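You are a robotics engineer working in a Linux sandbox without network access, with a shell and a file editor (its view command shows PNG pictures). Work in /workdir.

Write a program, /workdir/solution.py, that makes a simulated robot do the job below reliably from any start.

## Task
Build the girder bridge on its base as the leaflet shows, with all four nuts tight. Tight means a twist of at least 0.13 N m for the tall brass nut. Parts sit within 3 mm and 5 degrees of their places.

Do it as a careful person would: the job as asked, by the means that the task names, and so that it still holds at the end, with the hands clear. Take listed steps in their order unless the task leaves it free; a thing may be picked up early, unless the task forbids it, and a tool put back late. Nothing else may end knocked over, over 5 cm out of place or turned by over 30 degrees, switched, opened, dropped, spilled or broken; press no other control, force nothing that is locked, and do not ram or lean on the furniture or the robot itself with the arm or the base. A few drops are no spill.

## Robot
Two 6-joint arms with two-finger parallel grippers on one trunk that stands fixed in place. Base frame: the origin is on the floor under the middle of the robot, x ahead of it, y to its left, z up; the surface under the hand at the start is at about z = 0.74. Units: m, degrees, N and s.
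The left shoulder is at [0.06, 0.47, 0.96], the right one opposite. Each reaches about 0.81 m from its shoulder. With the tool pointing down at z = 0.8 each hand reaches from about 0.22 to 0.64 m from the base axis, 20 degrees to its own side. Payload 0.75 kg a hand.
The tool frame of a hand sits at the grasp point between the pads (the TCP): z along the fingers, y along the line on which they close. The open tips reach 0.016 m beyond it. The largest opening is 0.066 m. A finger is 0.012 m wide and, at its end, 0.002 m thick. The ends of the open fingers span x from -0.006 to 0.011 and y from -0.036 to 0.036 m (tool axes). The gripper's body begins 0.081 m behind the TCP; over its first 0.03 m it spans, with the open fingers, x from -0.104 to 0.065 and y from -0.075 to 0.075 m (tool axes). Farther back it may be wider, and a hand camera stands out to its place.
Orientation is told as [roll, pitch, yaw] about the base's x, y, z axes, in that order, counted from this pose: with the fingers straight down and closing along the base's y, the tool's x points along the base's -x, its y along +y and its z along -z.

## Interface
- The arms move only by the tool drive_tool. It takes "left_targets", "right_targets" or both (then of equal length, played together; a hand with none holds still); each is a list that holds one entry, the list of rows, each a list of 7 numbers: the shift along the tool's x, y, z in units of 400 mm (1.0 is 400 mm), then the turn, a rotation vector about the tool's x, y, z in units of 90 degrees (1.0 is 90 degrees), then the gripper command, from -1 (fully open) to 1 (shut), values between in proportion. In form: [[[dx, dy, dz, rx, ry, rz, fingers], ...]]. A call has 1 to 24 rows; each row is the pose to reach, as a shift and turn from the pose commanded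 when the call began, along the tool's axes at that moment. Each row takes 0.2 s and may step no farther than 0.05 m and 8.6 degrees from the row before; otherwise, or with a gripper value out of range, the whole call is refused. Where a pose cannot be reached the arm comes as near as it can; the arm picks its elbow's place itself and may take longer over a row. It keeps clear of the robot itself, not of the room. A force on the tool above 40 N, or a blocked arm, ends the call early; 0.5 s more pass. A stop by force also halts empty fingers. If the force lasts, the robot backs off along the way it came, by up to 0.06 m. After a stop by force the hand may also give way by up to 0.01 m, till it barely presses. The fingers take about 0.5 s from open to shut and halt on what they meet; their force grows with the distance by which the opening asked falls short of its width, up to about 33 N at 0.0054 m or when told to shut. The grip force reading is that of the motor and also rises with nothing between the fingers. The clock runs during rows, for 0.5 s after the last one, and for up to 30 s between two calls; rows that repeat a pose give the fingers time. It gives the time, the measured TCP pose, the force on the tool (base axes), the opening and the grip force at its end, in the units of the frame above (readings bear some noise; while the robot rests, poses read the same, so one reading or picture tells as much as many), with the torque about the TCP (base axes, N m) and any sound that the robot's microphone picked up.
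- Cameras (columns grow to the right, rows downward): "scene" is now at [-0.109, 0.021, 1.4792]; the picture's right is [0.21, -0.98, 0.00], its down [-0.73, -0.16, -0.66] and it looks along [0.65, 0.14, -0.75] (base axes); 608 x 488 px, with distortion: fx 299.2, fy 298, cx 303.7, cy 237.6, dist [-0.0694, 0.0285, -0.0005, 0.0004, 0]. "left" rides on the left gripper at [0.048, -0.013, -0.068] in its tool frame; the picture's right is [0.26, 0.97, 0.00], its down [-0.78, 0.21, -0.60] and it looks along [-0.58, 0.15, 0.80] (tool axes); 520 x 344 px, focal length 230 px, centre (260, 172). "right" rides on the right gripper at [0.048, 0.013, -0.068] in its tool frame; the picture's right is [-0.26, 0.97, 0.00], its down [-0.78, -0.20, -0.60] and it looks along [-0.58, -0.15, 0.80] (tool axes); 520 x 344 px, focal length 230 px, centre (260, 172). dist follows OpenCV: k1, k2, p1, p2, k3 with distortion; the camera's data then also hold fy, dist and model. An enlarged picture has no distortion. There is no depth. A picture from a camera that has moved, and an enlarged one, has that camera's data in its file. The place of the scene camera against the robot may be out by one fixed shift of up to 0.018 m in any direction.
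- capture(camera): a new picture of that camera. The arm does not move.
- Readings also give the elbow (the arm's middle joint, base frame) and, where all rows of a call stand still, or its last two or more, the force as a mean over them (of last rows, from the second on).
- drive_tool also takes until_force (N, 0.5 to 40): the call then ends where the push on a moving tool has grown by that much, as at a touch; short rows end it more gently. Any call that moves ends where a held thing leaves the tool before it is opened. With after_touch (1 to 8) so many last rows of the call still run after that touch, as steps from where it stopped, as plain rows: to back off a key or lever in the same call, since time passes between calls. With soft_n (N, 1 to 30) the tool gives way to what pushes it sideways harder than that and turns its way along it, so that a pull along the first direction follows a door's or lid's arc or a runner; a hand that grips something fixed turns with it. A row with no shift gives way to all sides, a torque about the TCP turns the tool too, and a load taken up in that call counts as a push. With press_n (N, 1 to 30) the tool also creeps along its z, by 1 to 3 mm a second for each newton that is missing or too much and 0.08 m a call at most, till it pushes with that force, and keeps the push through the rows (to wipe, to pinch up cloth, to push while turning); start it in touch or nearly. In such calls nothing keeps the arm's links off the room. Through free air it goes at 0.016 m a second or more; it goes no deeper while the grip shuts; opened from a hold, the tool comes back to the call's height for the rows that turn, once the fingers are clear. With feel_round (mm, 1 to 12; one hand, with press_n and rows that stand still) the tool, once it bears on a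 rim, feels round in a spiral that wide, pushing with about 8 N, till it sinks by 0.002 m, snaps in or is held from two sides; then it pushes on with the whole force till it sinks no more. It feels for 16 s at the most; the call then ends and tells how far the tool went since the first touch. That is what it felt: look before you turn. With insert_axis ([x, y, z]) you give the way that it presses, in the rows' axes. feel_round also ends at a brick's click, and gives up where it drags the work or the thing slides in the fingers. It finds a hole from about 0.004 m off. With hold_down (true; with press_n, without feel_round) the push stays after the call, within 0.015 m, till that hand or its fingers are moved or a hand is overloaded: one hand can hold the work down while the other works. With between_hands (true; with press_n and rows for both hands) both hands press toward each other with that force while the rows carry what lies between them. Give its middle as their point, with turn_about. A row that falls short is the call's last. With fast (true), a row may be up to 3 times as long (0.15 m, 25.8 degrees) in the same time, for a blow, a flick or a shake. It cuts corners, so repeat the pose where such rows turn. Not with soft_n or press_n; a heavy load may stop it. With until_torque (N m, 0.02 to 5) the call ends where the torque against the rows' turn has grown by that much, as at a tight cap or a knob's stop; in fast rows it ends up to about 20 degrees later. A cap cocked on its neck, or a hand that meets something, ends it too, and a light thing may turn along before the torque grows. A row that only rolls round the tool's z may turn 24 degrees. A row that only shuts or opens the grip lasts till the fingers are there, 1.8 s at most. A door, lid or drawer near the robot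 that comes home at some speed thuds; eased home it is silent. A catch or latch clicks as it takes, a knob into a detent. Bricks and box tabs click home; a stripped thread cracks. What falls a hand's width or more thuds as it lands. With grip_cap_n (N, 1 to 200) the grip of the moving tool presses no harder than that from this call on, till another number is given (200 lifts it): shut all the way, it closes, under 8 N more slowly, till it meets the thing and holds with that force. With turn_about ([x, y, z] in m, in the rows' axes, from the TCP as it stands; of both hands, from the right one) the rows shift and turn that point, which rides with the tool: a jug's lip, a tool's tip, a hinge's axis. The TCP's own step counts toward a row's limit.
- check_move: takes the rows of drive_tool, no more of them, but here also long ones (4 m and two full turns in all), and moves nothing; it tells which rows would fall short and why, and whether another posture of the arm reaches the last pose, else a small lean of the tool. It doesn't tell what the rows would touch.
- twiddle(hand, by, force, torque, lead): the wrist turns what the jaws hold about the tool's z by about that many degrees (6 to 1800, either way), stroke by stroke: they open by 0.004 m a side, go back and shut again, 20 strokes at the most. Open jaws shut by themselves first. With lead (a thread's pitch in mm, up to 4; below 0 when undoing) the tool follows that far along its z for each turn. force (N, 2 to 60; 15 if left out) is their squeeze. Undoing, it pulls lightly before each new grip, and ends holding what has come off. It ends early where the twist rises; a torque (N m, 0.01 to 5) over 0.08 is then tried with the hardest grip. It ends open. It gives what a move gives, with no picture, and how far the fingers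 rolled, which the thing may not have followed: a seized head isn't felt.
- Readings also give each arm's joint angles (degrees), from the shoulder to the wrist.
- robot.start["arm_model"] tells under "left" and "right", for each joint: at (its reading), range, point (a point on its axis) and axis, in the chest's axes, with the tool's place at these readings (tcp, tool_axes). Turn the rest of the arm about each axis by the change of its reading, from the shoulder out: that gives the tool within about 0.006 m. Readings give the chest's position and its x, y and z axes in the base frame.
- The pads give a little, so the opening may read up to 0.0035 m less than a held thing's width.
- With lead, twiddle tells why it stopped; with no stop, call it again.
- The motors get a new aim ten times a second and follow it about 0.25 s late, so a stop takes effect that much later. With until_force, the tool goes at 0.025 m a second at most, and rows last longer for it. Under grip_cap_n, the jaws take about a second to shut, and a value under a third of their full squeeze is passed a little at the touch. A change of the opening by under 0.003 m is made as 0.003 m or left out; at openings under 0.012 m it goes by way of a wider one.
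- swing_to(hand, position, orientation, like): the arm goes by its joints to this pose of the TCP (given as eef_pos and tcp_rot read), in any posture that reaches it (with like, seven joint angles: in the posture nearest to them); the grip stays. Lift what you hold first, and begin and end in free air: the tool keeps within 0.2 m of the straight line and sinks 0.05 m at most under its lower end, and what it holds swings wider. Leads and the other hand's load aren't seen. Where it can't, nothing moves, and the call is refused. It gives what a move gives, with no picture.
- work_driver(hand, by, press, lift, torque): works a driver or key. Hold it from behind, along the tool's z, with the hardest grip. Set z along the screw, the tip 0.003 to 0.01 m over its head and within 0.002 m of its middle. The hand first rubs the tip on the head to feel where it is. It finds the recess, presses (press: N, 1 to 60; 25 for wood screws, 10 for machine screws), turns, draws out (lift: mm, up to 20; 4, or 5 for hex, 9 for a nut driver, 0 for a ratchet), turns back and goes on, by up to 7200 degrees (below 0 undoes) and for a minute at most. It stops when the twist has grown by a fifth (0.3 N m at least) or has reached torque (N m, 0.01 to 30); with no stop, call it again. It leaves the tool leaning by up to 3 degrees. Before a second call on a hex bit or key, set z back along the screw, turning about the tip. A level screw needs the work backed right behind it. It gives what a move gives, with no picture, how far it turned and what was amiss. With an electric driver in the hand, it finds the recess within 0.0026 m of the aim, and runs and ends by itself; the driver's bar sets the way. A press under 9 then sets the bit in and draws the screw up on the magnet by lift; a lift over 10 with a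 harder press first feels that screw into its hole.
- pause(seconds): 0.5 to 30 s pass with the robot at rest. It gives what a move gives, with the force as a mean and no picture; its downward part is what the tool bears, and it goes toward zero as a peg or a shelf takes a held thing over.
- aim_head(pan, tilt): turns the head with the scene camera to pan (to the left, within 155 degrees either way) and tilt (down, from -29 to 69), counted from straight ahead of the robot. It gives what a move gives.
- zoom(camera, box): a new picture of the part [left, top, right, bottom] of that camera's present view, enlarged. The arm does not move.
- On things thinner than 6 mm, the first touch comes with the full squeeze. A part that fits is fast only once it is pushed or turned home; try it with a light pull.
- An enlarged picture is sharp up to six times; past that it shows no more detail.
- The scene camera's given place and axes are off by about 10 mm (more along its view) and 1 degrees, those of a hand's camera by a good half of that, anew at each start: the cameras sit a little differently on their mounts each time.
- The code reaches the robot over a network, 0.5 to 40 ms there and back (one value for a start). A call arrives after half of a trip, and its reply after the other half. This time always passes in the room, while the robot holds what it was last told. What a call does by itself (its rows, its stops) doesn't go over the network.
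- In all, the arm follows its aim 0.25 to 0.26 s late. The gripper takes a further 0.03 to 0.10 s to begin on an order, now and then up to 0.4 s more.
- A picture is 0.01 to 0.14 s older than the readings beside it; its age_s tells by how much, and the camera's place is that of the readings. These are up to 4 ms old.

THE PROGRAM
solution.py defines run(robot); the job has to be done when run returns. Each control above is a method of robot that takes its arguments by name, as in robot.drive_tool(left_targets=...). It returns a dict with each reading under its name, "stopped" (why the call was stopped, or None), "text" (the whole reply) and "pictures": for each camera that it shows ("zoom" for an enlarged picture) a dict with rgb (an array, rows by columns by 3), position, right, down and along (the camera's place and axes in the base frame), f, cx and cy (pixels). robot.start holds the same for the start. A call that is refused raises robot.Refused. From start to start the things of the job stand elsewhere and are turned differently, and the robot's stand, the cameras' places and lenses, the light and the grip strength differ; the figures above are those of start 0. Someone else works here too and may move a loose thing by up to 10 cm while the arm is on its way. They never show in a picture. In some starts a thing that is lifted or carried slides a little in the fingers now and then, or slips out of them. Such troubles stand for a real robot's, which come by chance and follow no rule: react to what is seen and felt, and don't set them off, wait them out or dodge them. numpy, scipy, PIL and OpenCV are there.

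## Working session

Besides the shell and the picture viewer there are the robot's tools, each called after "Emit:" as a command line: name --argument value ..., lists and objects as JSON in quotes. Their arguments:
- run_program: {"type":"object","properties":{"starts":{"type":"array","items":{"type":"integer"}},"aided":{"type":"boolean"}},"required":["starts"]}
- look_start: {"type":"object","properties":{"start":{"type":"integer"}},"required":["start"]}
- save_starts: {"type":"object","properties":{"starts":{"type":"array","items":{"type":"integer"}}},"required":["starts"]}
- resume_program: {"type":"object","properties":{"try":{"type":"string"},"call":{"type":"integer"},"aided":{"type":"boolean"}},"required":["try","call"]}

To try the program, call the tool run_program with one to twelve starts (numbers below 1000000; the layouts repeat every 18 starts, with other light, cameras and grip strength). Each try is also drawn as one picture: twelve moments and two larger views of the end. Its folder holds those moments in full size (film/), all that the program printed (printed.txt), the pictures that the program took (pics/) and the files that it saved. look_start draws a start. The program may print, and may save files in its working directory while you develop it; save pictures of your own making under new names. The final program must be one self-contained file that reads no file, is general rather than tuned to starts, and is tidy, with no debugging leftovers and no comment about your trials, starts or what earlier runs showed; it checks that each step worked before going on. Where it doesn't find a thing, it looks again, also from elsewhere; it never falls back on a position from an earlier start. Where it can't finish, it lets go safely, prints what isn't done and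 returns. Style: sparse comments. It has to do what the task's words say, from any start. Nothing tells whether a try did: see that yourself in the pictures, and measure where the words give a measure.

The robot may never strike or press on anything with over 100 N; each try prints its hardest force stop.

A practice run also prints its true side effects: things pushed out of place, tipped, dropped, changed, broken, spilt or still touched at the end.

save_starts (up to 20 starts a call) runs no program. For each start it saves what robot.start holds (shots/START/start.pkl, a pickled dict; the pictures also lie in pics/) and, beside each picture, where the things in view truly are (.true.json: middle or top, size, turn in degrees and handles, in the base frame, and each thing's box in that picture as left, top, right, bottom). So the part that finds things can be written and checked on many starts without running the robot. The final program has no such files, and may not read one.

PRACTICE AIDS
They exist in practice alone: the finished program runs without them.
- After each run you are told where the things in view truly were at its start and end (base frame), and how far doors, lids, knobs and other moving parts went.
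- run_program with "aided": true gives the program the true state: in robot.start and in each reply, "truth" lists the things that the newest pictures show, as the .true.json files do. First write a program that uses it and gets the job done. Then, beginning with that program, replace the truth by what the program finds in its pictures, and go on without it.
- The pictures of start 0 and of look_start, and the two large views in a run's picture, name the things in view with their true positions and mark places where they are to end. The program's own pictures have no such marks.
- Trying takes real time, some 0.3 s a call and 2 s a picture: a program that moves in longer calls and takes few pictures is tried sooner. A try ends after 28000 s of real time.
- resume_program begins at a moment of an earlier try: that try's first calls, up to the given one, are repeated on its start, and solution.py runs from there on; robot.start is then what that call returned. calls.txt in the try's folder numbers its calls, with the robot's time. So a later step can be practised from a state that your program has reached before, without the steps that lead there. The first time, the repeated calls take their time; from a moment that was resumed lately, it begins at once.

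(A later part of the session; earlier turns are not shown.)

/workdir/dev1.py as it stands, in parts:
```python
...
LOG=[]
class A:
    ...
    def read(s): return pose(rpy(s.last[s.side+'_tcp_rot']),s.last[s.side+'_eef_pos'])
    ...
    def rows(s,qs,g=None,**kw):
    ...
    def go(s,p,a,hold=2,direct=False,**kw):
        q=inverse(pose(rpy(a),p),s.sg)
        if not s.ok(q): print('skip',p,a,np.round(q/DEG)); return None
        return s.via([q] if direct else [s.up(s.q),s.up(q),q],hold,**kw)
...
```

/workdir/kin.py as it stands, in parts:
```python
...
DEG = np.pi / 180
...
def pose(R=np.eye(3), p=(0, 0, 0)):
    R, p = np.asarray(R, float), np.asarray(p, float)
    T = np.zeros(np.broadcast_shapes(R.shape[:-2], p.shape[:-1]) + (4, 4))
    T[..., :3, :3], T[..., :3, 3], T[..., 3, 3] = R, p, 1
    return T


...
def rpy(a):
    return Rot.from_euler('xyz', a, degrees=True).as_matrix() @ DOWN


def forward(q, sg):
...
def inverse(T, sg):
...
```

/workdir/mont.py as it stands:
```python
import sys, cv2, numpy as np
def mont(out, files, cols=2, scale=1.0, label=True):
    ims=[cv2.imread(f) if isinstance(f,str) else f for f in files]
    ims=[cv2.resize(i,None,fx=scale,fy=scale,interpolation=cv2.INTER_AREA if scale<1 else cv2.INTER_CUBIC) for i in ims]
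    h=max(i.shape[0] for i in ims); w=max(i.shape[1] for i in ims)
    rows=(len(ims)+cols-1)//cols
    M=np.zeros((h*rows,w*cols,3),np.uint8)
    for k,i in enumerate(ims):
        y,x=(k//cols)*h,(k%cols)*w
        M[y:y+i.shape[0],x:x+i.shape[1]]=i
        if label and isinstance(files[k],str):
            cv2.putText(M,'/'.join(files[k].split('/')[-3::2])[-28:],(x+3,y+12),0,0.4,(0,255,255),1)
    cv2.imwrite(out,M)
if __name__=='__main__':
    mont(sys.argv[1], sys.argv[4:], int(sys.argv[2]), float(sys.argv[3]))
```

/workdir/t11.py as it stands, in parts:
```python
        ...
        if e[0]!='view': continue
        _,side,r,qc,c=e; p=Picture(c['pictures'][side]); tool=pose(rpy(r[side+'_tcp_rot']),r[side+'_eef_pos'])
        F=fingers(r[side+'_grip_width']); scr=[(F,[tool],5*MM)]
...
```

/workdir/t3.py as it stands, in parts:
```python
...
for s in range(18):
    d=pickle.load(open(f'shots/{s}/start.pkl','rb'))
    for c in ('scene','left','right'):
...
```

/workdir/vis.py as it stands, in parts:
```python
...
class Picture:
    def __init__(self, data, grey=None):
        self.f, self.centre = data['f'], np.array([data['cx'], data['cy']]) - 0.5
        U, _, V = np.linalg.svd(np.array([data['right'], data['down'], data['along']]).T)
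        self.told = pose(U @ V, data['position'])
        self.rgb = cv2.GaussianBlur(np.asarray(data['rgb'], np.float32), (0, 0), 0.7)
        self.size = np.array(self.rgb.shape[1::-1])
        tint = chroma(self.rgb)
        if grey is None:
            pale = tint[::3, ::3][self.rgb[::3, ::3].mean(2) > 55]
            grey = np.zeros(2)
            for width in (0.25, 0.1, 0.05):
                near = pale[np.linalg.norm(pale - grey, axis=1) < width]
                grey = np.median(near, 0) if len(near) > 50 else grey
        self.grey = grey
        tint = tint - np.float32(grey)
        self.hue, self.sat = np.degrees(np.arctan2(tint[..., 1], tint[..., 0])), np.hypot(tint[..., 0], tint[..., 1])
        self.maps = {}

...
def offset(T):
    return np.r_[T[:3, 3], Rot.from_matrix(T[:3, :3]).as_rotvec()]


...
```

View /workdir/v/a.png

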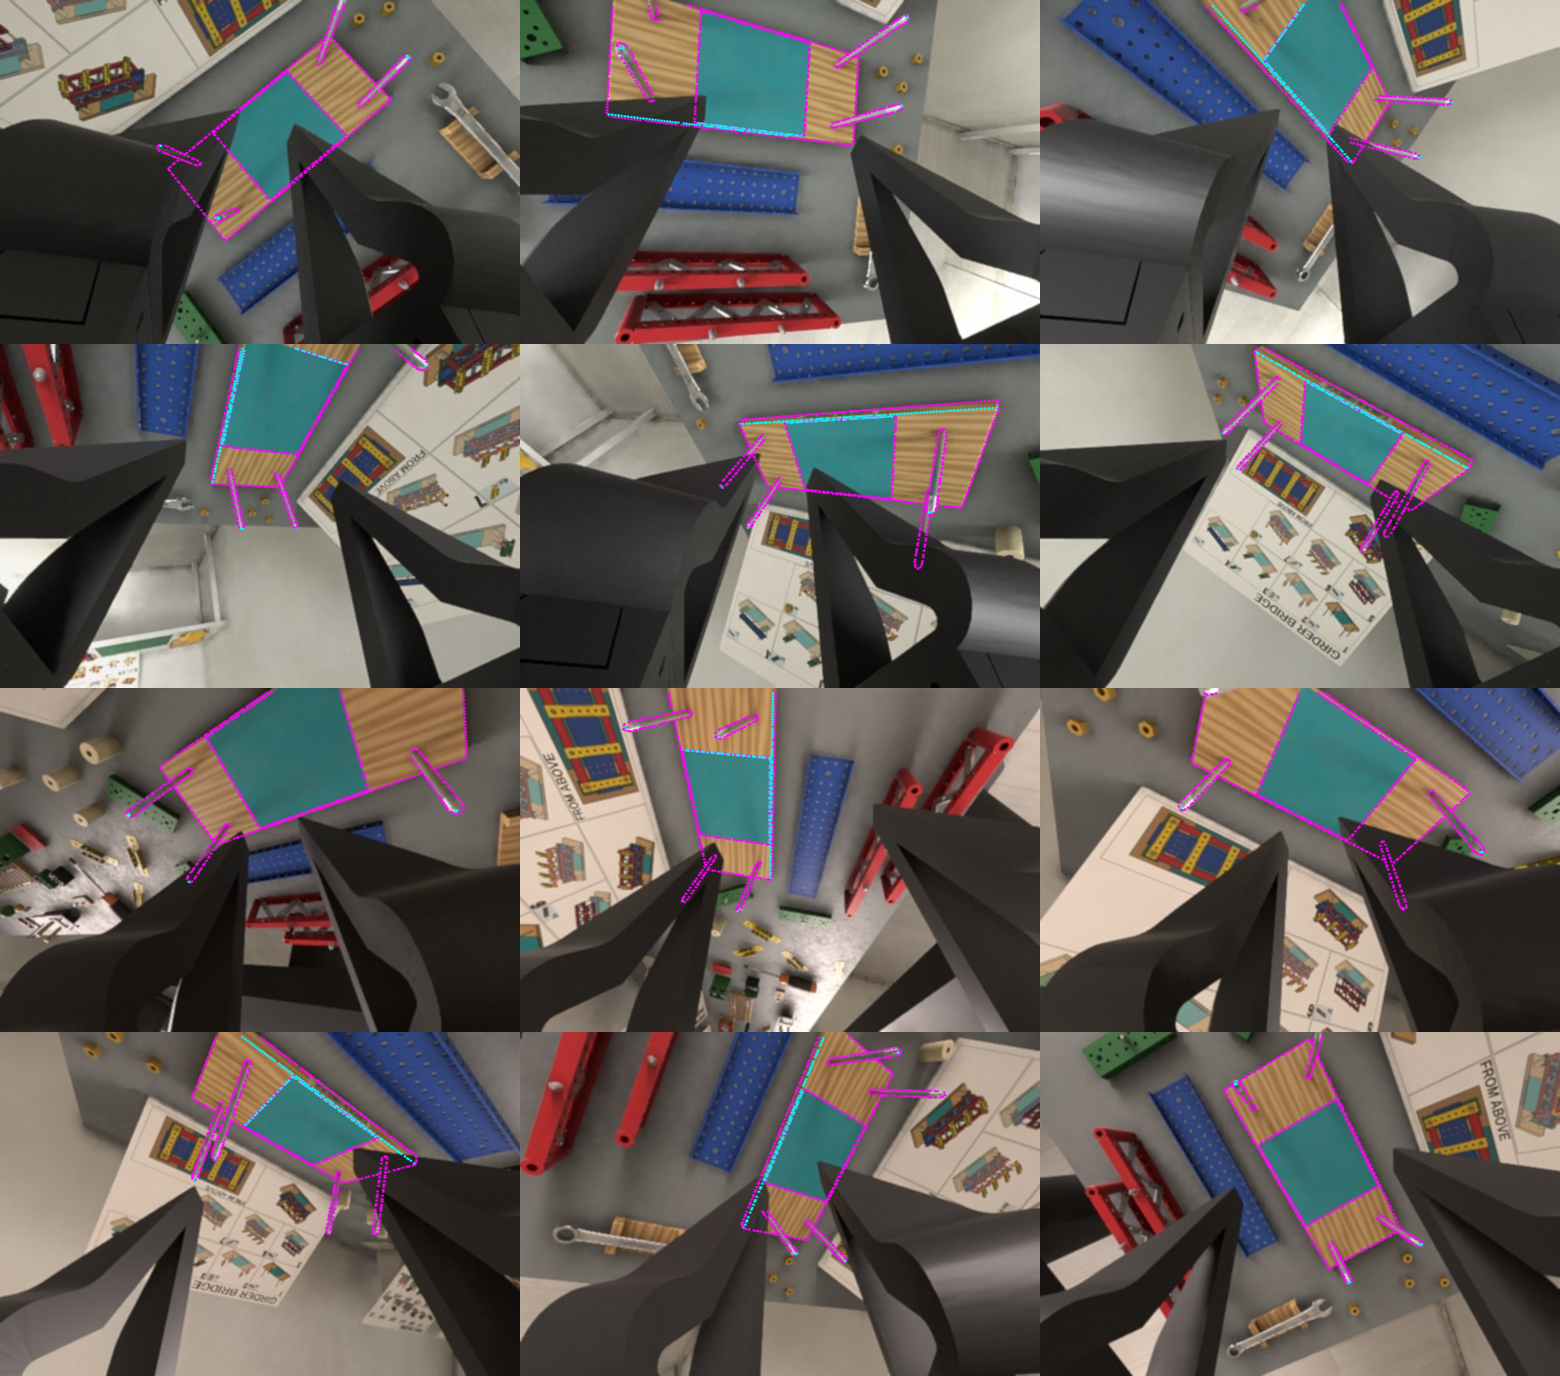

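```bash
cd /workdir && cat > t12.py <<'E'
from geo import *
import pickle
from scipy.optimize import least_squares
np.set_printoptions(precision=2,suppress=True,linewidth=170)
D=pickle.load(open('cal.pkl','rb'))
def grav(q,sg):
    def U(q):
        T=forward(q,sg); w=T[2,3]-TOOL*T[2,2]; e=0.96+UPPER*np.cos(q[1]+KINK)
        return 0.9*(T[2,3]-0.1*T[2,2]-0.015*T[2,0])+0.6*w+0.9*e
    return np.array([(U(q+1e-5*np.eye(6)[i])-U(q))/1e-5 for i in range(6)])*9.8
def nud(d): return pose(Rot.from_rotvec(d[...,3:]).as_matrix(),d[...,:3])
for (st,side),V in D.items():
    sg=1 if side=='left' else -1
    V=[v for v in V if v['s']>0.6]
    Q=np.array([inverse(v['tool'],sg) for v in V]); M=np.array([inv(v['tool'])@v['told'] for v in V]); cam=np.array([v['cam'] for v in V]); Gv=np.array([grav(q,sg) for q in Q]); lag=np.array([v['qc'] for v in V])-Q
    Wt=np.array([np.linalg.cholesky(np.linalg.inv(v['C']+np.diag([3e-4]*3+[1e-3]*3)**2)).T for v in V])
    S=pose(np.eye(3),(0.06,0.47*sg,0.96))
    print(st,side,len(V))
    for name in ('j','jb','jbg','jbgs','jbgl','jbgm','jbgh'):
        def res(x,pr=False):
            q=Q+x[:6]
            if 'g' in name: q=q-x[12:18]*Gv
            if 's' in name: q=q-x[24:30]*np.tanh(Gv/0.03)
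            if 'l' in name: q=q+x[24:30]*lag/DEG
            if 'm' in name: q=q+x[24:30]*(Q-Q.mean(0))
            if 'h' in name: q=q+x[24:30]*np.sin(Q)+x[30:36]*np.cos(Q)
            A=forward(q,sg)
            if 'b' in name: A=S@nud(x[6:12])@inv(S)@A
            X=A@M@nud(x[18:24]); E=inv(cam)@X
            e=np.c_[E[:,:3,3],Rot.from_matrix(E[:,:3,:3]).as_rotvec()]
            if pr: return e
            return np.r_[np.einsum('nij,nj->ni',Wt,e).ravel(),x/0.1]
        s=least_squares(res,np.zeros(36),loss='soft_l1'); e=res(s.x,True); x=s.x
        print('  ',name,'chi %.2f'%s.fun[:-36].std(),'mm',e[:,:3].std(0)*1e3,'deg',e[:,3:].std(0)/DEG,'x',x[24:30]/DEG if len(name)>3 else '')
        if name=='jbg': print('      dq',x[:6]/DEG,'base',x[6:9]*1e3,x[9:12]/DEG,'flex',x[12:18]/DEG,'mount',x[18:21]*1e3,x[21:24]/DEG)
E
time python3 t12.py
```

```text
0 left 36
   j chi 3.36 mm [3.55 3.67 1.69] deg [0.6  0.64 0.45] x 
   jb chi 2.62 mm [1.69 1.67 0.93] deg [0.2  0.21 0.13] x 
   jbg chi 2.23 mm [1.46 1.51 0.98] deg [0.2  0.22 0.14] x 
      dq [-0.43 -0.68 -1.84  3.7  -3.44 -0.59] base [-9.06  3.23 -4.17] [-0.55  0.09  0.43] flex [ 0.    0.01  0.6   0.69 -0.48 -0.16] mount [ 0.3  -7.1   0.29] [ 0.15  1.08 -1.3 ]
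   jbgs chi 2.21 mm [1.45 1.5  0.98] deg [0.2  0.21 0.14] x [ 0.   -0.35 -0.94 -0.   -2.86 -0.17]
   jbgl chi 1.73 mm [1.44 1.47 0.85] deg [0.24 0.23 0.11] x [0.04 0.02 0.06 0.05 0.45 0.17]
   jbgm chi 2.04 mm [1.39 1.47 0.89] deg [0.21 0.23 0.14] x [ 0.3  -0.35 -0.32 -0.49 -0.63  0.01]
   jbgh chi 1.69 mm [1.2  1.42 0.77] deg [0.22 0.22 0.16] x [ 0.63 -1.23  1.38 -0.48  0.19 -0.03]
0 right 36
   j chi 1.18 mm [1.09 1.47 0.58] deg [0.28 0.22 0.14] x 
   jb chi 0.93 mm [0.75 0.77 0.48] deg [0.12 0.12 0.07] x 
   jbg chi 0.87 mm [0.72 0.76 0.49] deg [0.12 0.11 0.07] x 
      dq [ 0.43 -0.33  0.66 -3.45 -0.34 -1.97] base [-0.43  4.21 -1.47] [-0.68  0.37  0.43] flex [-0.   -0.01 -0.12 -0.12 -0.03  0.84] mount [ -2.01   1.42 -12.39] [ 0.32  1.72 -1.93]
   jbgs chi 0.84 mm [0.72 0.75 0.5 ] deg [0.12 0.11 0.07] x [-0.   -0.17  0.38  0.    0.05  0.07]
   jbgl chi 0.73 mm [0.71 0.75 0.43] deg [0.12 0.11 0.07] x [ 0.05 -0.01 -0.02  0.05 -0.13 -0.02]
   jbgm chi 0.81 mm [0.69 0.77 0.46] deg [0.12 0.11 0.07] x [-0.1   0.5   0.14  0.09  0.07  0.  ]
   jbgh chi 0.75 mm [0.67 0.76 0.43] deg [0.12 0.11 0.07] x [-0.04 -1.89  0.03  0.18  0.35  0.02]
1 left 36
   j chi 0.97 mm [1.49 1.64 0.89] deg [0.27 0.26 0.21] x 
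   jb chi 0.66 mm [1.31 1.42 0.86] deg [0.22 0.21 0.19] x 
   jbg chi 0.66 mm [1.3  1.41 0.87] deg [0.22 0.21 0.19] x 
      dq [ 0.69 -0.69 -0.44 -3.49 -0.71  0.15] base [-0.55 -0.25 -3.38] [ 0.38  0.71 -0.69] flex [ 0.    0.    0.04  0.14 -0.06  0.06] mount [-2.63  3.75 -2.99] [-0.78  0.45 -0.19]
   jbgs chi 0.66 mm [1.3  1.41 0.87] deg [0.22 0.22 0.18] x [-0.   -0.35 -0.2  -0.01 -0.36  0.11]
   jbgl chi 0.65 mm [1.29 1.4  0.87] deg [0.22 0.21 0.19] x [ 0.01 -0.   -0.01  0.02  0.01 -0.05]
   jbgm chi 0.65 mm [1.29 1.41 0.87] deg [0.22 0.21 0.19] x [ 0.07 -0.11  0.04 -0.07 -0.    0.01]
   jbgh chi 0.63 mm [1.32 1.41 0.87] deg [0.22 0.21 0.19] x [ 0.54 -1.29  0.46 -0.11 -0.7   0.02]
1 right 36
   j chi 1.01 mm [0.9  1.22 0.57] deg [0.24 0.15 0.17] x 
   jb chi 0.56 mm [0.62 0.72 0.49] deg [0.13 0.11 0.09] x 
   jbg chi 0.52 mm [0.6  0.72 0.48] deg [0.13 0.11 0.07] x 
      dq [-0.61 -0.39 -0.    2.5  -0.17  0.34] base [-2.34  1.75 -2.69] [ 0.05  0.44 -0.61] flex [ 0.    0.   -0.01 -0.   -0.07  1.55] mount [-4.69 -2.55 -2.79] [-0.01 -0.9   0.01]
   jbgs chi 0.52 mm [0.6  0.72 0.48] deg [0.13 0.11 0.07] x [-0.   -0.19 -0.   -0.01  0.    0.01]
   jbgl chi 0.51 mm [0.59 0.72 0.48] deg [0.14 0.11 0.07] x [-0.    0.    0.    0.05  0.02 -0.03]
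   jbgm chi 0.50 mm [0.6  0.66 0.46] deg [0.13 0.11 0.07] x [ 0.11  0.39  0.07  0.08  0.03 -0.  ]
   jbgh chi 0.49 mm [0.6  0.66 0.45] deg [0.13 0.11 0.07] x [ 0.08  0.81 -0.12  0.06  0.1   0.02]
16 left 34
   j chi 1.42 mm [1.98 1.85 0.76] deg [0.39 0.37 0.21] x 
   jb chi 0.73 mm [0.84 0.93 0.44] deg [0.15 0.16 0.1 ] x 
   jbg chi 0.70 mm [0.84 0.94 0.42] deg [0.16 0.16 0.09] x 
      dq [-0.36 -0.95  1.12  2.21  1.2  -1.35] base [ 6.41  1.79 -2.64] [-0.1   0.6   0.36] flex [-0.    0.01 -0.14 -0.04 -0.    0.38] mount [-7.3   0.25  8.63] [ 0.26  0.3  -0.36]
   jbgs chi 0.69 mm [0.83 0.94 0.41] deg [0.16 0.16 0.09] x [ 0.   -0.47  0.56  0.01  0.93  0.01]
   jbgl chi 0.68 mm [0.84 0.94 0.43] deg [0.16 0.16 0.09] x [-0.    0.   -0.01 -0.02 -0.06  0.  ]
   jbgm chi 0.70 mm [0.83 0.96 0.42] deg [0.16 0.16 0.09] x [ 0.08 -0.15 -0.04  0.    0.01 -0.01]
   jbgh chi 0.67 mm [0.82 0.94 0.41] deg [0.16 0.16 0.1 ] x [ 0.31  0.02 -0.31  0.06  0.05 -0.02]
16 right 36
   j chi 1.03 mm [1.79 1.33 0.6 ] deg [0.28 0.31 0.17] x 
   jb chi 0.65 mm [1.79 1.04 0.59] deg [0.2  0.31 0.17] x 
   jbg chi 0.62 mm [1.8  1.05 0.59] deg [0.2  0.32 0.17] x 
      dq [-0.59 -0.4   0.94  3.75  1.55 -1.36] base [ 5.86 -3.77 -1.95] [-0.16  0.25 -0.59] flex [-0.    0.01 -0.16 -0.15 -0.11  0.48] mount [-0.52  2.94  2.09] [-0.11  1.17 -0.85]
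   jbgs chi 0.62 mm [1.8  1.05 0.59] deg [0.2  0.32 0.17] x [-0.   -0.21  0.46 -0.02  0.78 -0.02]
   jbgl chi 0.61 mm [1.79 1.04 0.59] deg [0.2  0.32 0.17] x [ 0.01 -0.   -0.01 -0.03 -0.05 -0.03]
   jbgm chi 0.61 mm [1.8  1.04 0.59] deg [0.2  0.32 0.17] x [-0.01 -0.19  0.   -0.02  0.08 -0.  ]
   jbgh chi 0.60 mm [1.81 1.03 0.58] deg [0.19 0.32 0.17] x [ 0.04 -1.09  0.27  0.06 -0.08  0.04]
real	0m5.801s
user	0m5.736s
sys	0m0.110s
```

```bash
cd /workdir && cat >> t12.py <<'E'
    if st==0:
        name='jb'; s=least_squares(res,np.zeros(36),loss='cauchy'); x=s.x; e=res(x,True)
        for i,v in enumerate(V):
            # joint change explaining the residual
            def r2(d):
                X=S@nud(x[6:12])@inv(S)@forward(Q[i]+x[:6]+d,sg)@M[i]@nud(x[18:24]); E=inv(cam[i])@X
                return np.r_[Wt[i]@offset(E),d/(0.4*DEG)]
            d=least_squares(r2,np.zeros(6)).x
            if side=='left' or i<10: print('    ',np.round(Q[i]/DEG),'lag',lag[i]/DEG,'res',d/DEG,'g %.2f %.2f'%(Gv[i][3],Gv[i][4]),v['w'])
E
sed -i "s/for name in ('j','jb','jbg','jbgs','jbgl','jbgm','jbgh')/for name in ('jb',)/" t12.py; python3 t12.py | head -55
```

```text
0 left 36
   jb chi 2.62 mm [1.69 1.67 0.93] deg [0.2  0.21 0.13] x 
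     [  35.   35.   66.   13.   51. -172.] lag [-0.05  0.28 -0.4  -0.13 -0.34 -0.34] res [-0.07  0.16 -0.18  0.18  0.13 -0.02] g 0.19 -0.29 0.0231
     [  32.   22.   92.   22.   35. -147.] lag [-0.09 -0.47  0.31 -0.56 -0.35  0.5 ] res [ 0.06  0.1  -0.02 -0.   -0.12 -0.1 ] g 0.26 -0.31 0.0654
     [  52.   39.   66.  -21.   52. -141.] lag [-0.04  0.23 -0.07 -0.07 -0.45  0.04] res [ 0.01  0.04 -0.05  0.04 -0.   -0.03] g -0.19 -0.21 0.0654
     [  44.   39.   47.   -1.   71. -131.] lag [-0.29  0.35 -0.43  0.22 -0.04  0.18] res [-0.13  0.01  0.08  0.23  0.01  0.12] g 0.09 -0.25 0.0654
     [  30.   60.   22.   25.   83. -127.] lag [ 0.13 -1.65  3.27 -0.2  -1.77 -0.7 ] res [ 0.22  0.41 -0.89 -0.44 -0.79 -0.01] g 0.47 -0.15 0.0228
     [  43.   58.   25.    3.   86. -126.] lag [ 0.02 -1.08  2.66 -0.27 -1.98  0.21] res [ 0.01  0.25 -0.31 -0.18 -0.68  0.1 ] g 0.15 -0.09 0.066
     [ 46.  23.  89.  -7.  37. -92.] lag [ 0.21 -0.87  0.25 -0.63 -0.25  0.66] res [-0.03 -0.02  0.07  0.12 -0.09 -0.1 ] g 0.06 -0.45 0.066
     [ 60.  32.  72. -30.  61. -81.] lag [-0.06  0.48 -0.35 -0.11 -0.28  0.32] res [ 0.01 -0.05  0.07  0.05  0.04  0.03] g -0.26 -0.20 0.066
     [ 44.  47.  38.   3.  82. -52.] lag [-0.21 -0.13  0.48 -0.04 -0.46  0.27] res [ 0.02 -0.03 -0.04 -0.08  0.08  0.07] g 0.15 -0.28 0.0231
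     [ 43.  40.  56.  -7.  65. -52.] lag [-0.23 -1.33  0.58 -0.38 -0.46  0.27] res [-0.02 -0.07  0.09  0.   -0.02  0.04] g 0.01 -0.35 0.066
     [ 50.  22.  92. -15.  40. -51.] lag [ 0.06 -0.89  0.07  0.1  -0.02  0.15] res [ 0.04 -0.05 -0.02 -0.07  0.1  -0.1 ] g -0.02 -0.45 0.066
     [ 47.  32.  72.  -7.  49. -48.] lag [-0.12  0.64 -0.82 -0.14 -0.1   0.41] res [ 0.02  0.03 -0.07  0.03  0.1   0.05] g 0.02 -0.47 0.066
     [ 67.  42.  68. -48.  63. -45.] lag [ 0.3   0.21 -0.25  0.05 -0.1   0.37] res [-0.05 -0.08  0.12  0.05 -0.02 -0.06] g -0.46 -0.06 0.0231
     [ 47.  54.  18.  -1. 104. -41.] lag [-0.12 -0.2   0.7   0.06 -0.69  0.25] res [ 0.07  0.39 -0.43 -0.36 -0.93 -0.15] g 0.06 -0.15 0.0657
     [ 46.  37.  67.  -8.  49. -37.] lag [-0.1   0.01  0.6  -0.1  -0.35  0.04] res [-0.03  0.04 -0.14  0.09  0.17  0.01] g -0.01 -0.49 0.0657
     [ 62.  48.  45. -26.  85. -37.] lag [ 0.08 -0.1   0.54 -0.11 -0.51  0.45] res [-0.02 -0.11  0.11  0.14  0.14  0.05] g -0.32 -0.12 0.0657
     [ 59.  37.  60. -13.  67.  -5.] lag [-0.29 -1.36  0.67  0.2  -0.68  0.44] res [-0.   -0.02 -0.04  0.03  0.06 -0.07] g -0.16 -0.34 0.0231
     [34. 39. 56. 34. 73. -3.] lag [-0.02 -0.12  0.46  0.25 -0.49 -0.31] res [ 0.01  0.    0.09  0.05 -0.09 -0.08] g 0.45 -0.25 0.066
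     [ 68.  39.  69. -47.  66.  -1.] lag [ 0.09  0.42  0.32  0.06 -0.22  0.38] res [ 0.03 -0.12  0.13 -0.02  0.09 -0.07] g -0.52 -0.07 0.066
     [ 53.  32.  71. -10.  63.   1.] lag [-0.08 -1.21  0.59 -0.   -0.38  0.27] res [-0.01  0.03  0.06  0.01 -0.14 -0.13] g -0.13 -0.33 0.066
     [ 64.  52.  30. -15.  94.   4.] lag [-0.23 -1.06  2.15  0.21 -1.48  0.21] res [-0.05  0.14 -0.02 -0.09 -0.1  -0.09] g -0.24 -0.19 0.0228
     [ 58.  25.  83. -18.  50.   8.] lag [-0.42 -0.85 -0.08  0.28  0.03 -0.02] res [ 0.01  0.01  0.06 -0.05 -0.08 -0.03] g -0.19 -0.42 0.0657
     [53. 50. 29. -2. 83. 35.] lag [-0.17 -0.51  1.13  0.1  -0.79  0.52] res [-0.03  0.19 -0.21 -0.11 -0.27 -0.18] g -0.11 -0.38 0.0657
     [44. 32. 76. 14. 46. 38.] lag [-0.2   0.24  0.3   0.29 -0.29 -0.08] res [-0.02  0.02  0.07  0.07 -0.11 -0.12] g 0.05 -0.47 0.0657
     [46. 56. 23.  6. 98. 45.] lag [ 0.22 -1.08  2.58  0.03 -1.59  0.08] res [-0.13  0.29 -0.35 -0.12 -0.7  -0.35] g -0.01 -0.15 0.0237
     [49. 44. 55.  2. 49. 61.] lag [ 0.21 -0.15  0.72 -0.14 -0.35  0.5 ] res [-0.01 -0.03  0.05  0.07 -0.04 -0.04] g -0.09 -0.51 0.066
     [30. 42. 61. 42. 70. 70.] lag [-0.12 -0.06  0.33 -0.04 -0.26  0.02] res [-0.02  0.06  0.03  0.07 -0.04 -0.15] g 0.44 -0.06 0.066
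     [ 64.  22.  98. -44.  29. 104.] lag [ 0.02 -0.47  0.12  0.34 -0.19 -0.25] res [-0.05 -0.03  0.05 -0.05 -0.06 -0.06] g -0.35 -0.25 0.066
     [ 43.  63.  14.  10.  81. 123.] lag [-0.06 -2.84  5.66 -0.08 -3.19 -0.06] res [ 0.05  0.32 -0.45 -0.38 -1.21  0.22] g 0.04 -0.27 0.0231
     [ 52.  41.  56.  -2.  65. 124.] lag [ 0.2  -1.63  0.65 -0.24 -0.32  0.57] res [-0.03 -0.07  0.02  0.09  0.06 -0.03] g -0.14 -0.20 0.066
     [ 50.  26.  91.  -4.  21. 140.] lag [-0.16  0.16  0.84  0.03 -0.76 -0.19] res [ 0.01  0.01 -0.   -0.03 -0.05 -0.02] g -0.10 -0.51 0.066
     [ 56.  34.  60. -21.  58. 148.] lag [ 0.29 -0.11  0.38 -0.14 -0.52  0.14] res [-0.01 -0.03  0.01  0.12  0.07 -0.06] g -0.35 -0.29 0.066
     [ 47.  47.  36.  -1.  72. 150.] lag [-0.1  -0.29  0.85  0.14 -0.89  0.36] res [-0.01  0.02 -0.02 -0.05 -0.01  0.17] g -0.09 -0.27 0.0231
     [ 52.  45.  52. -15.  50. 160.] lag [ 0.11 -0.05  1.07 -0.14 -0.73  0.17] res [ 0.    0.01 -0.03  0.03  0.07  0.05] g -0.23 -0.34 0.066
     [ 37.  49.  39.  15.  72. 162.] lag [-0.04 -0.18  0.48 -0.02 -0.66 -0.29] res [-0.05  0.01  0.07  0.06 -0.15  0.02] g 0.19 -0.17 0.066
     [ 60.  49.  41. -29.  63. 164.] lag [-0.01 -0.56  1.49 -0.38 -1.14  0.65] res [-0.04 -0.1   0.13  0.21  0.11  0.06] g -0.44 -0.25 0.066
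0 right 36
   jb chi 0.93 mm [0.75 0.77 0.48] deg [0.12 0.12 0.07] x 
     [  29.   33.   69.   32.   52. -159.] lag [ 0.07  0.28 -0.37  0.12 -0.42 -0.2 ] res [ 0.01 -0.03  0.09  0.09 -0.09 -0.15] g 0.43 -0.21 0.0231
     [  41.   25.   89.   -7.   35. -139.] lag [ 0.11  0.49  0.43 -0.41 -0.41  0.2 ] res [ 0.02  0.04 -0.08  0.01  0.04 -0.05] g 0.02 -0.36 0.066
     [  55.   35.   69.  -28.   53. -136.] lag [ 0.03  0.62 -1.21  0.3   0.26 -0.18] res [ 0.01 -0.06  0.04 -0.    0.02  0.06] g -0.26 -0.20 0.066
     [  24.   25.   87.   32.   53. -132.] lag [-0.02  0.51  0.27 -0.06 -0.11  0.2 ] res [ 0.01  0.02 -0.02 -0.03 -0.04  0.03] g 0.45 -0.08 0.066
     [  41.   11.  112.  -12.   13. -115.] lag [-0.05 -0.54  0.33  0.23 -0.54 -0.34] res [-0.   -0.01 -0.   -0.02  0.04 -0.05] g 0.06 -0.55 0.0231
     [  38.   53.   24.   -3.  101. -112.] lag [-0.22 -1.05  2.26 -0.09 -1.55  0.59] res [-0.02 -0.02  0.04  0.05  0.02  0.03] g 0.07 0.02 0.066
     [  40.   19.   96.   -6.   40. -102.] lag [ 0.18  0.19  0.31 -0.14 -0.16  0.16] res [ 0.01  0.04  0.01 -0.05 -0.06 -0.04] g 0.07 -0.35 0.066
     [ 22.  22.  94.  40.  53. -85.] lag [-0.13  0.42 -0.48 -0.3  -0.13  0.46] res [-0.03 -0.08  0.09 -0.05  0.01 -0.07] g 0.49 -0.06 0.066
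     [ 22.  57.  31.  29.  97. -82.] lag [-0.2  -0.53  1.25 -0.61 -0.83 -0.29] res [-0.    0.05 -0.02  0.01 -0.06  0.03] g 0.54 0.04 0.0231
     [ 58.  37.  55. -23.  85. -80.] lag [-0.15 -1.53  1.34 -0.31 -0.65  0.39] res [ 0.03 -0.04 -0.01 -0.03  0.06 -0.03] g -0.22 -0.07 0.066
1 left 36
   jb chi 0.66 mm [1.31 1.42 0.86] deg [0.22 0.21 0.19] x 
1 right 36
   jb chi 0.56 mm [0.62 0.72 0.49] deg [0.13 0.11 0.09] x 
16 left 34
```

```bash
cd /workdir
cat > t13.py <<'E'
import pickle,cv2,numpy as np
from mont import mont
ims=[]
for s in (1,3,7,10,14,15,16,11):
    d=pickle.load(open(f'shots/{s}/start.pkl','rb'))['pictures']['scene']
    X,Y=np.meshgrid(np.arange(0.9,0.15,-0.002),np.arange(0.7,-0.7,-0.002),indexing='ij')
    P=(np.stack([X,Y,X*0+0.74],-1)-d['position'])@np.array([d['right'],d['down'],d['along']]).T
    uv,_=cv2.projectPoints(P.reshape(-1,3),np.zeros(3),np.zeros(3),np.array([[d['f'],0,d['cx']],[0,d.get('fy',d['f']),d['cy']],[0,0,1.]]),np.array(d.get('dist',[0]*5),float))
    im=cv2.remap(np.array(d['rgb'])[...,::-1].copy(),uv.reshape(X.shape+(2,)).astype(np.float32),None,cv2.INTER_CUBIC)
    for x in (.2,.25,.3,.7,.75,.8): cv2.line(im,(0,int((0.9-x)*500)),(700,int((0.9-x)*500)),(0,255,255),1) if x in(.25,.75) else cv2.line(im,(0,int((0.9-x)*500)),(20,int((0.9-x)*500)),(0,255,255),1)
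    cv2.putText(im,str(s),(30,20),0,.6,(0,0,255),2); ims.append(im)
print(d.keys())
mont('v/a.png',ims,2)
E
python3 t13.py
```

```text
dict_keys(['position', 'right', 'down', 'along', 'f', 'cx', 'cy', 'fy', 'dist', 'model', 'age_s', 'rgb'])
```

View /workdir/v/a.png

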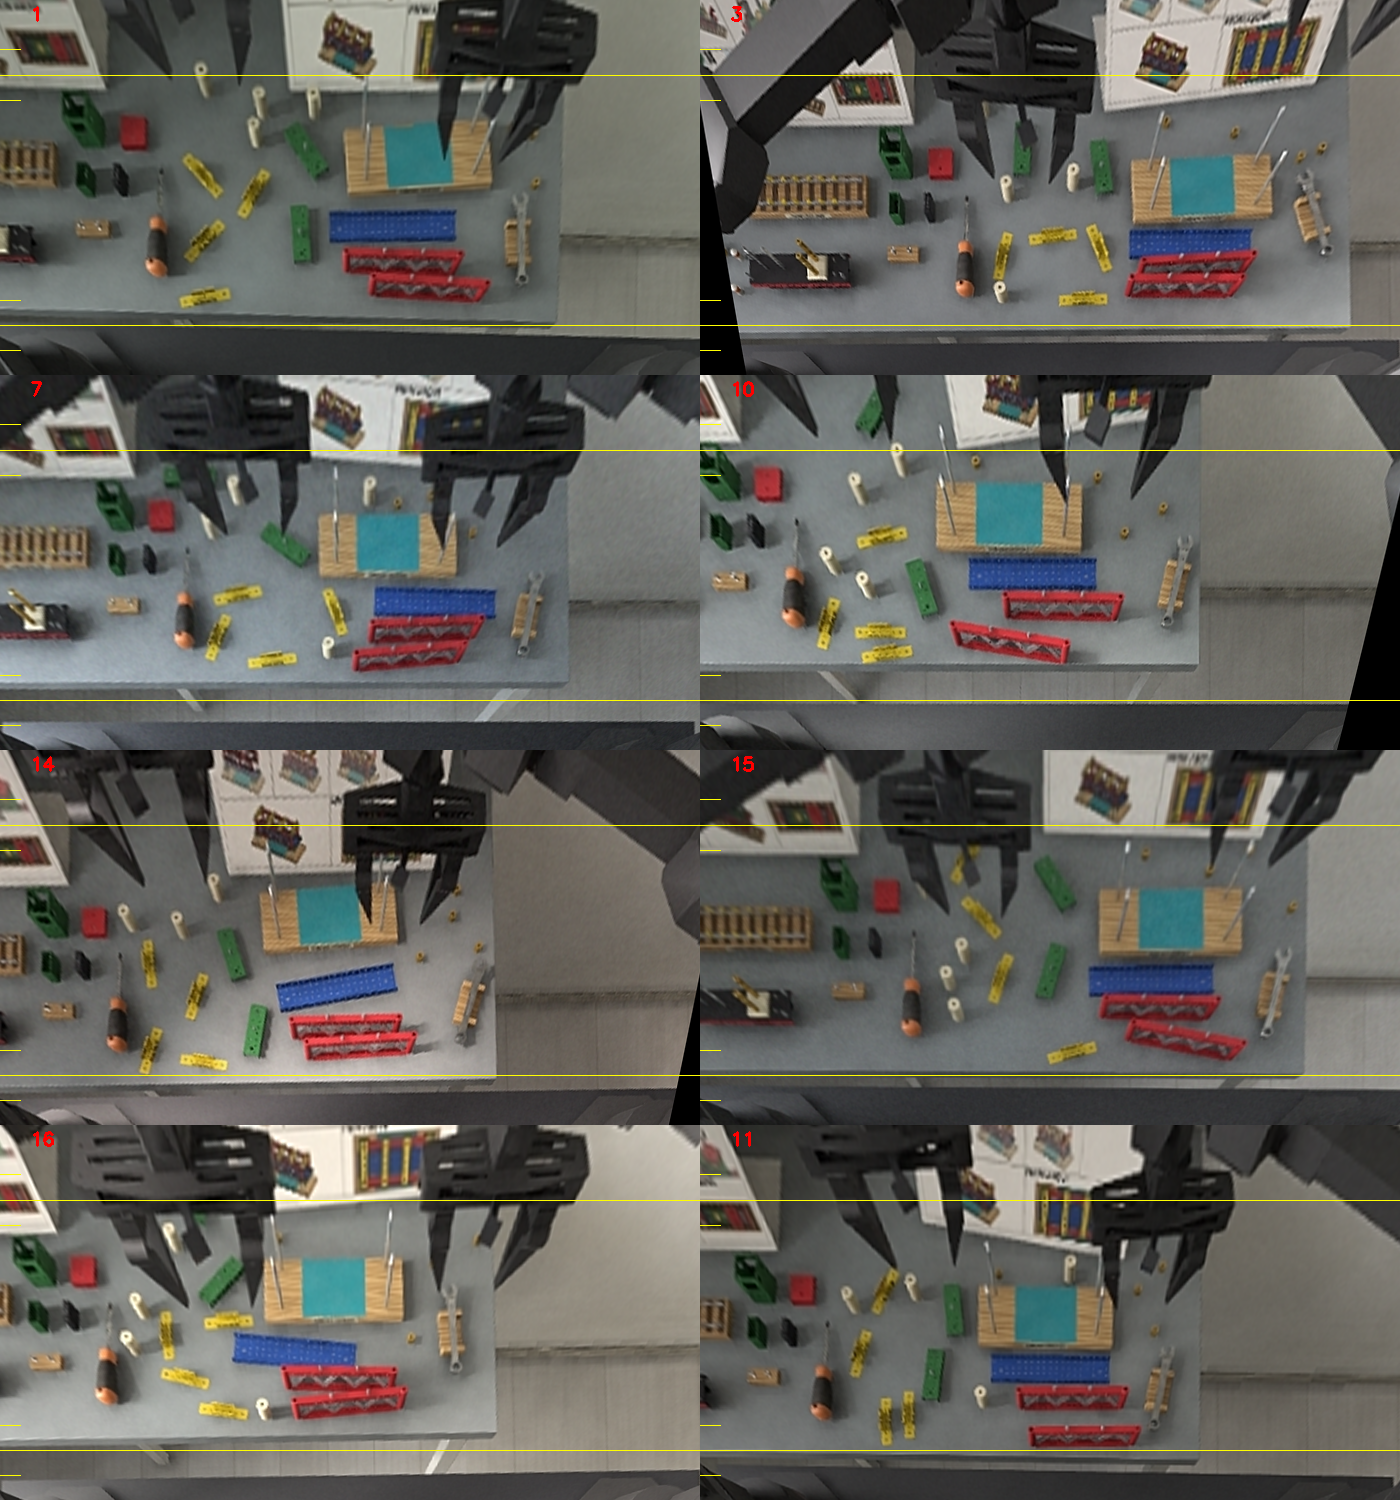

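```bash
cd /workdir
cat > solution.py <<'E'
import sys; sys.path.insert(0,'/workdir')
from dev1 import *
np.set_printoptions(precision=2,suppress=True,linewidth=170)
def jac(q,sg):
    T=forward(q,sg); D=forward(q+1e-5*np.eye(6),sg)
    return np.c_[D[:,:3,3]-T[:3,3],Rot.from_matrix(D[:,:3,:3]@T[:3,:3].T).as_rotvec()].T/1e-5
def run(robot):
    L=A(robot,'left');R=A(robot,'right')
    R.go([0.33,-0.4,1.0],[0,0,0])
    rng=np.random.default_rng(1)
    def q(): return inverse(L.read(),1)
    lag=np.array([[.28,.45,.35,.3,.1,.35],[-.28,-1.1,-.1,-.4,-.4,-.35]])*DEG
    for p0,a in (([0.45,0.1,0.9],[0,0,0]),([0.55,0.05,0.9],[0,-35,-40])):
        L.go(p0,a)
        for method in ('play','back','dith'):
            N=[];Dv=[]
            for k in range(6):
                T=pose(rpy(np.array(a)+[0,0,rng.normal()*1.5]),p0+rng.normal(size=3)*0.003); extra=np.zeros(6); errs=[]
                for it in range(9):
                    act=q(); X=forward(act,1); e=np.r_[T[:3,3]-X[:3,3],Rot.from_matrix(T[:3,:3]@X[:3,:3].T).as_rotvec()]
                    errs.append(np.hypot(*e[:2])*1e3)
                    if errs[-1]<0.6 and abs(e[2])<0.002 and abs(e[5])<0.3*DEG or it==8: break
                    J=jac(act,1); W=np.array([1/.0004,1/.0004,1/.0015,0,0,1/(.25*DEG)])
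                    best=None
                    for m in range(1,16):
                        js=[j for b,j in enumerate((0,1,2,5)) if m>>b&1]
                        d=np.zeros(6); d[js]=np.linalg.lstsq(J[:,js]*W[:,None],e*W,rcond=None)[0]
                        c=np.sum(((e-J@d)*W)**2)+1.0*len(js)
                        if best is None or c<best[0]: best=(c,d)
                    d=best[1]; mid=lag.mean(0); side=np.where(d>0,lag[0],np.where(d<0,lag[1],mid))
                    if method=='play':
                        cmd=act+d+side+np.sign(d)*extra; L.rows([cmd])
                    elif method=='back':
                        cmd=act+d+side; back=act+d-np.sign(d)*0.5*DEG+np.where(d>0,lag[1],np.where(d<0,lag[0],mid))
                        L.rows([back,back,(back+cmd)/2,cmd])
                    else:
                        h=(side-mid)
                        cmd=act+d+side; L.rows([act+d+mid+h*x for x in (2,-1.7,-1.7,1.4,1.4,-1.2,-1.2,1,1)])
                    new=q(); moved=(new-act)*np.sign(d)>0.08*DEG if method=='play' else d!=0
                    extra=np.where(moved|(d==0),0,extra+0.08*DEG)
                    for j in np.flatnonzero(moved): lag[int(d[j]<0),j]+=0.35*(cmd[j]-new[j]-lag[int(d[j]<0),j])
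                    LOG.append(('it',method,act,d,cmd,new))
                N.append(it)
                act=q(); cmd=act+lag.mean(0); L.rows([cmd]); X0=L.read(); path=[]
                for s in range(3):
                    cmd=cmd.copy(); cmd[1]=act[1]+lag[0,1]+(s+1)*0.3*DEG; L.rows([cmd]); now=q(); only=act.copy(); only[1]=now[1]
                    path.append(np.hypot(*(L.read()-forward(only,1))[:2,3])*1e3)
                print(method,np.array(errs),'down',np.array(path),'%.1f'%((L.read()-X0)[2,3]*1e3))
            print(lag.ravel()/DEG)
    pickle.dump(LOG,open('log.pkl','wb'))
    print('\n'*3)
E
```

```text
(no output)
```

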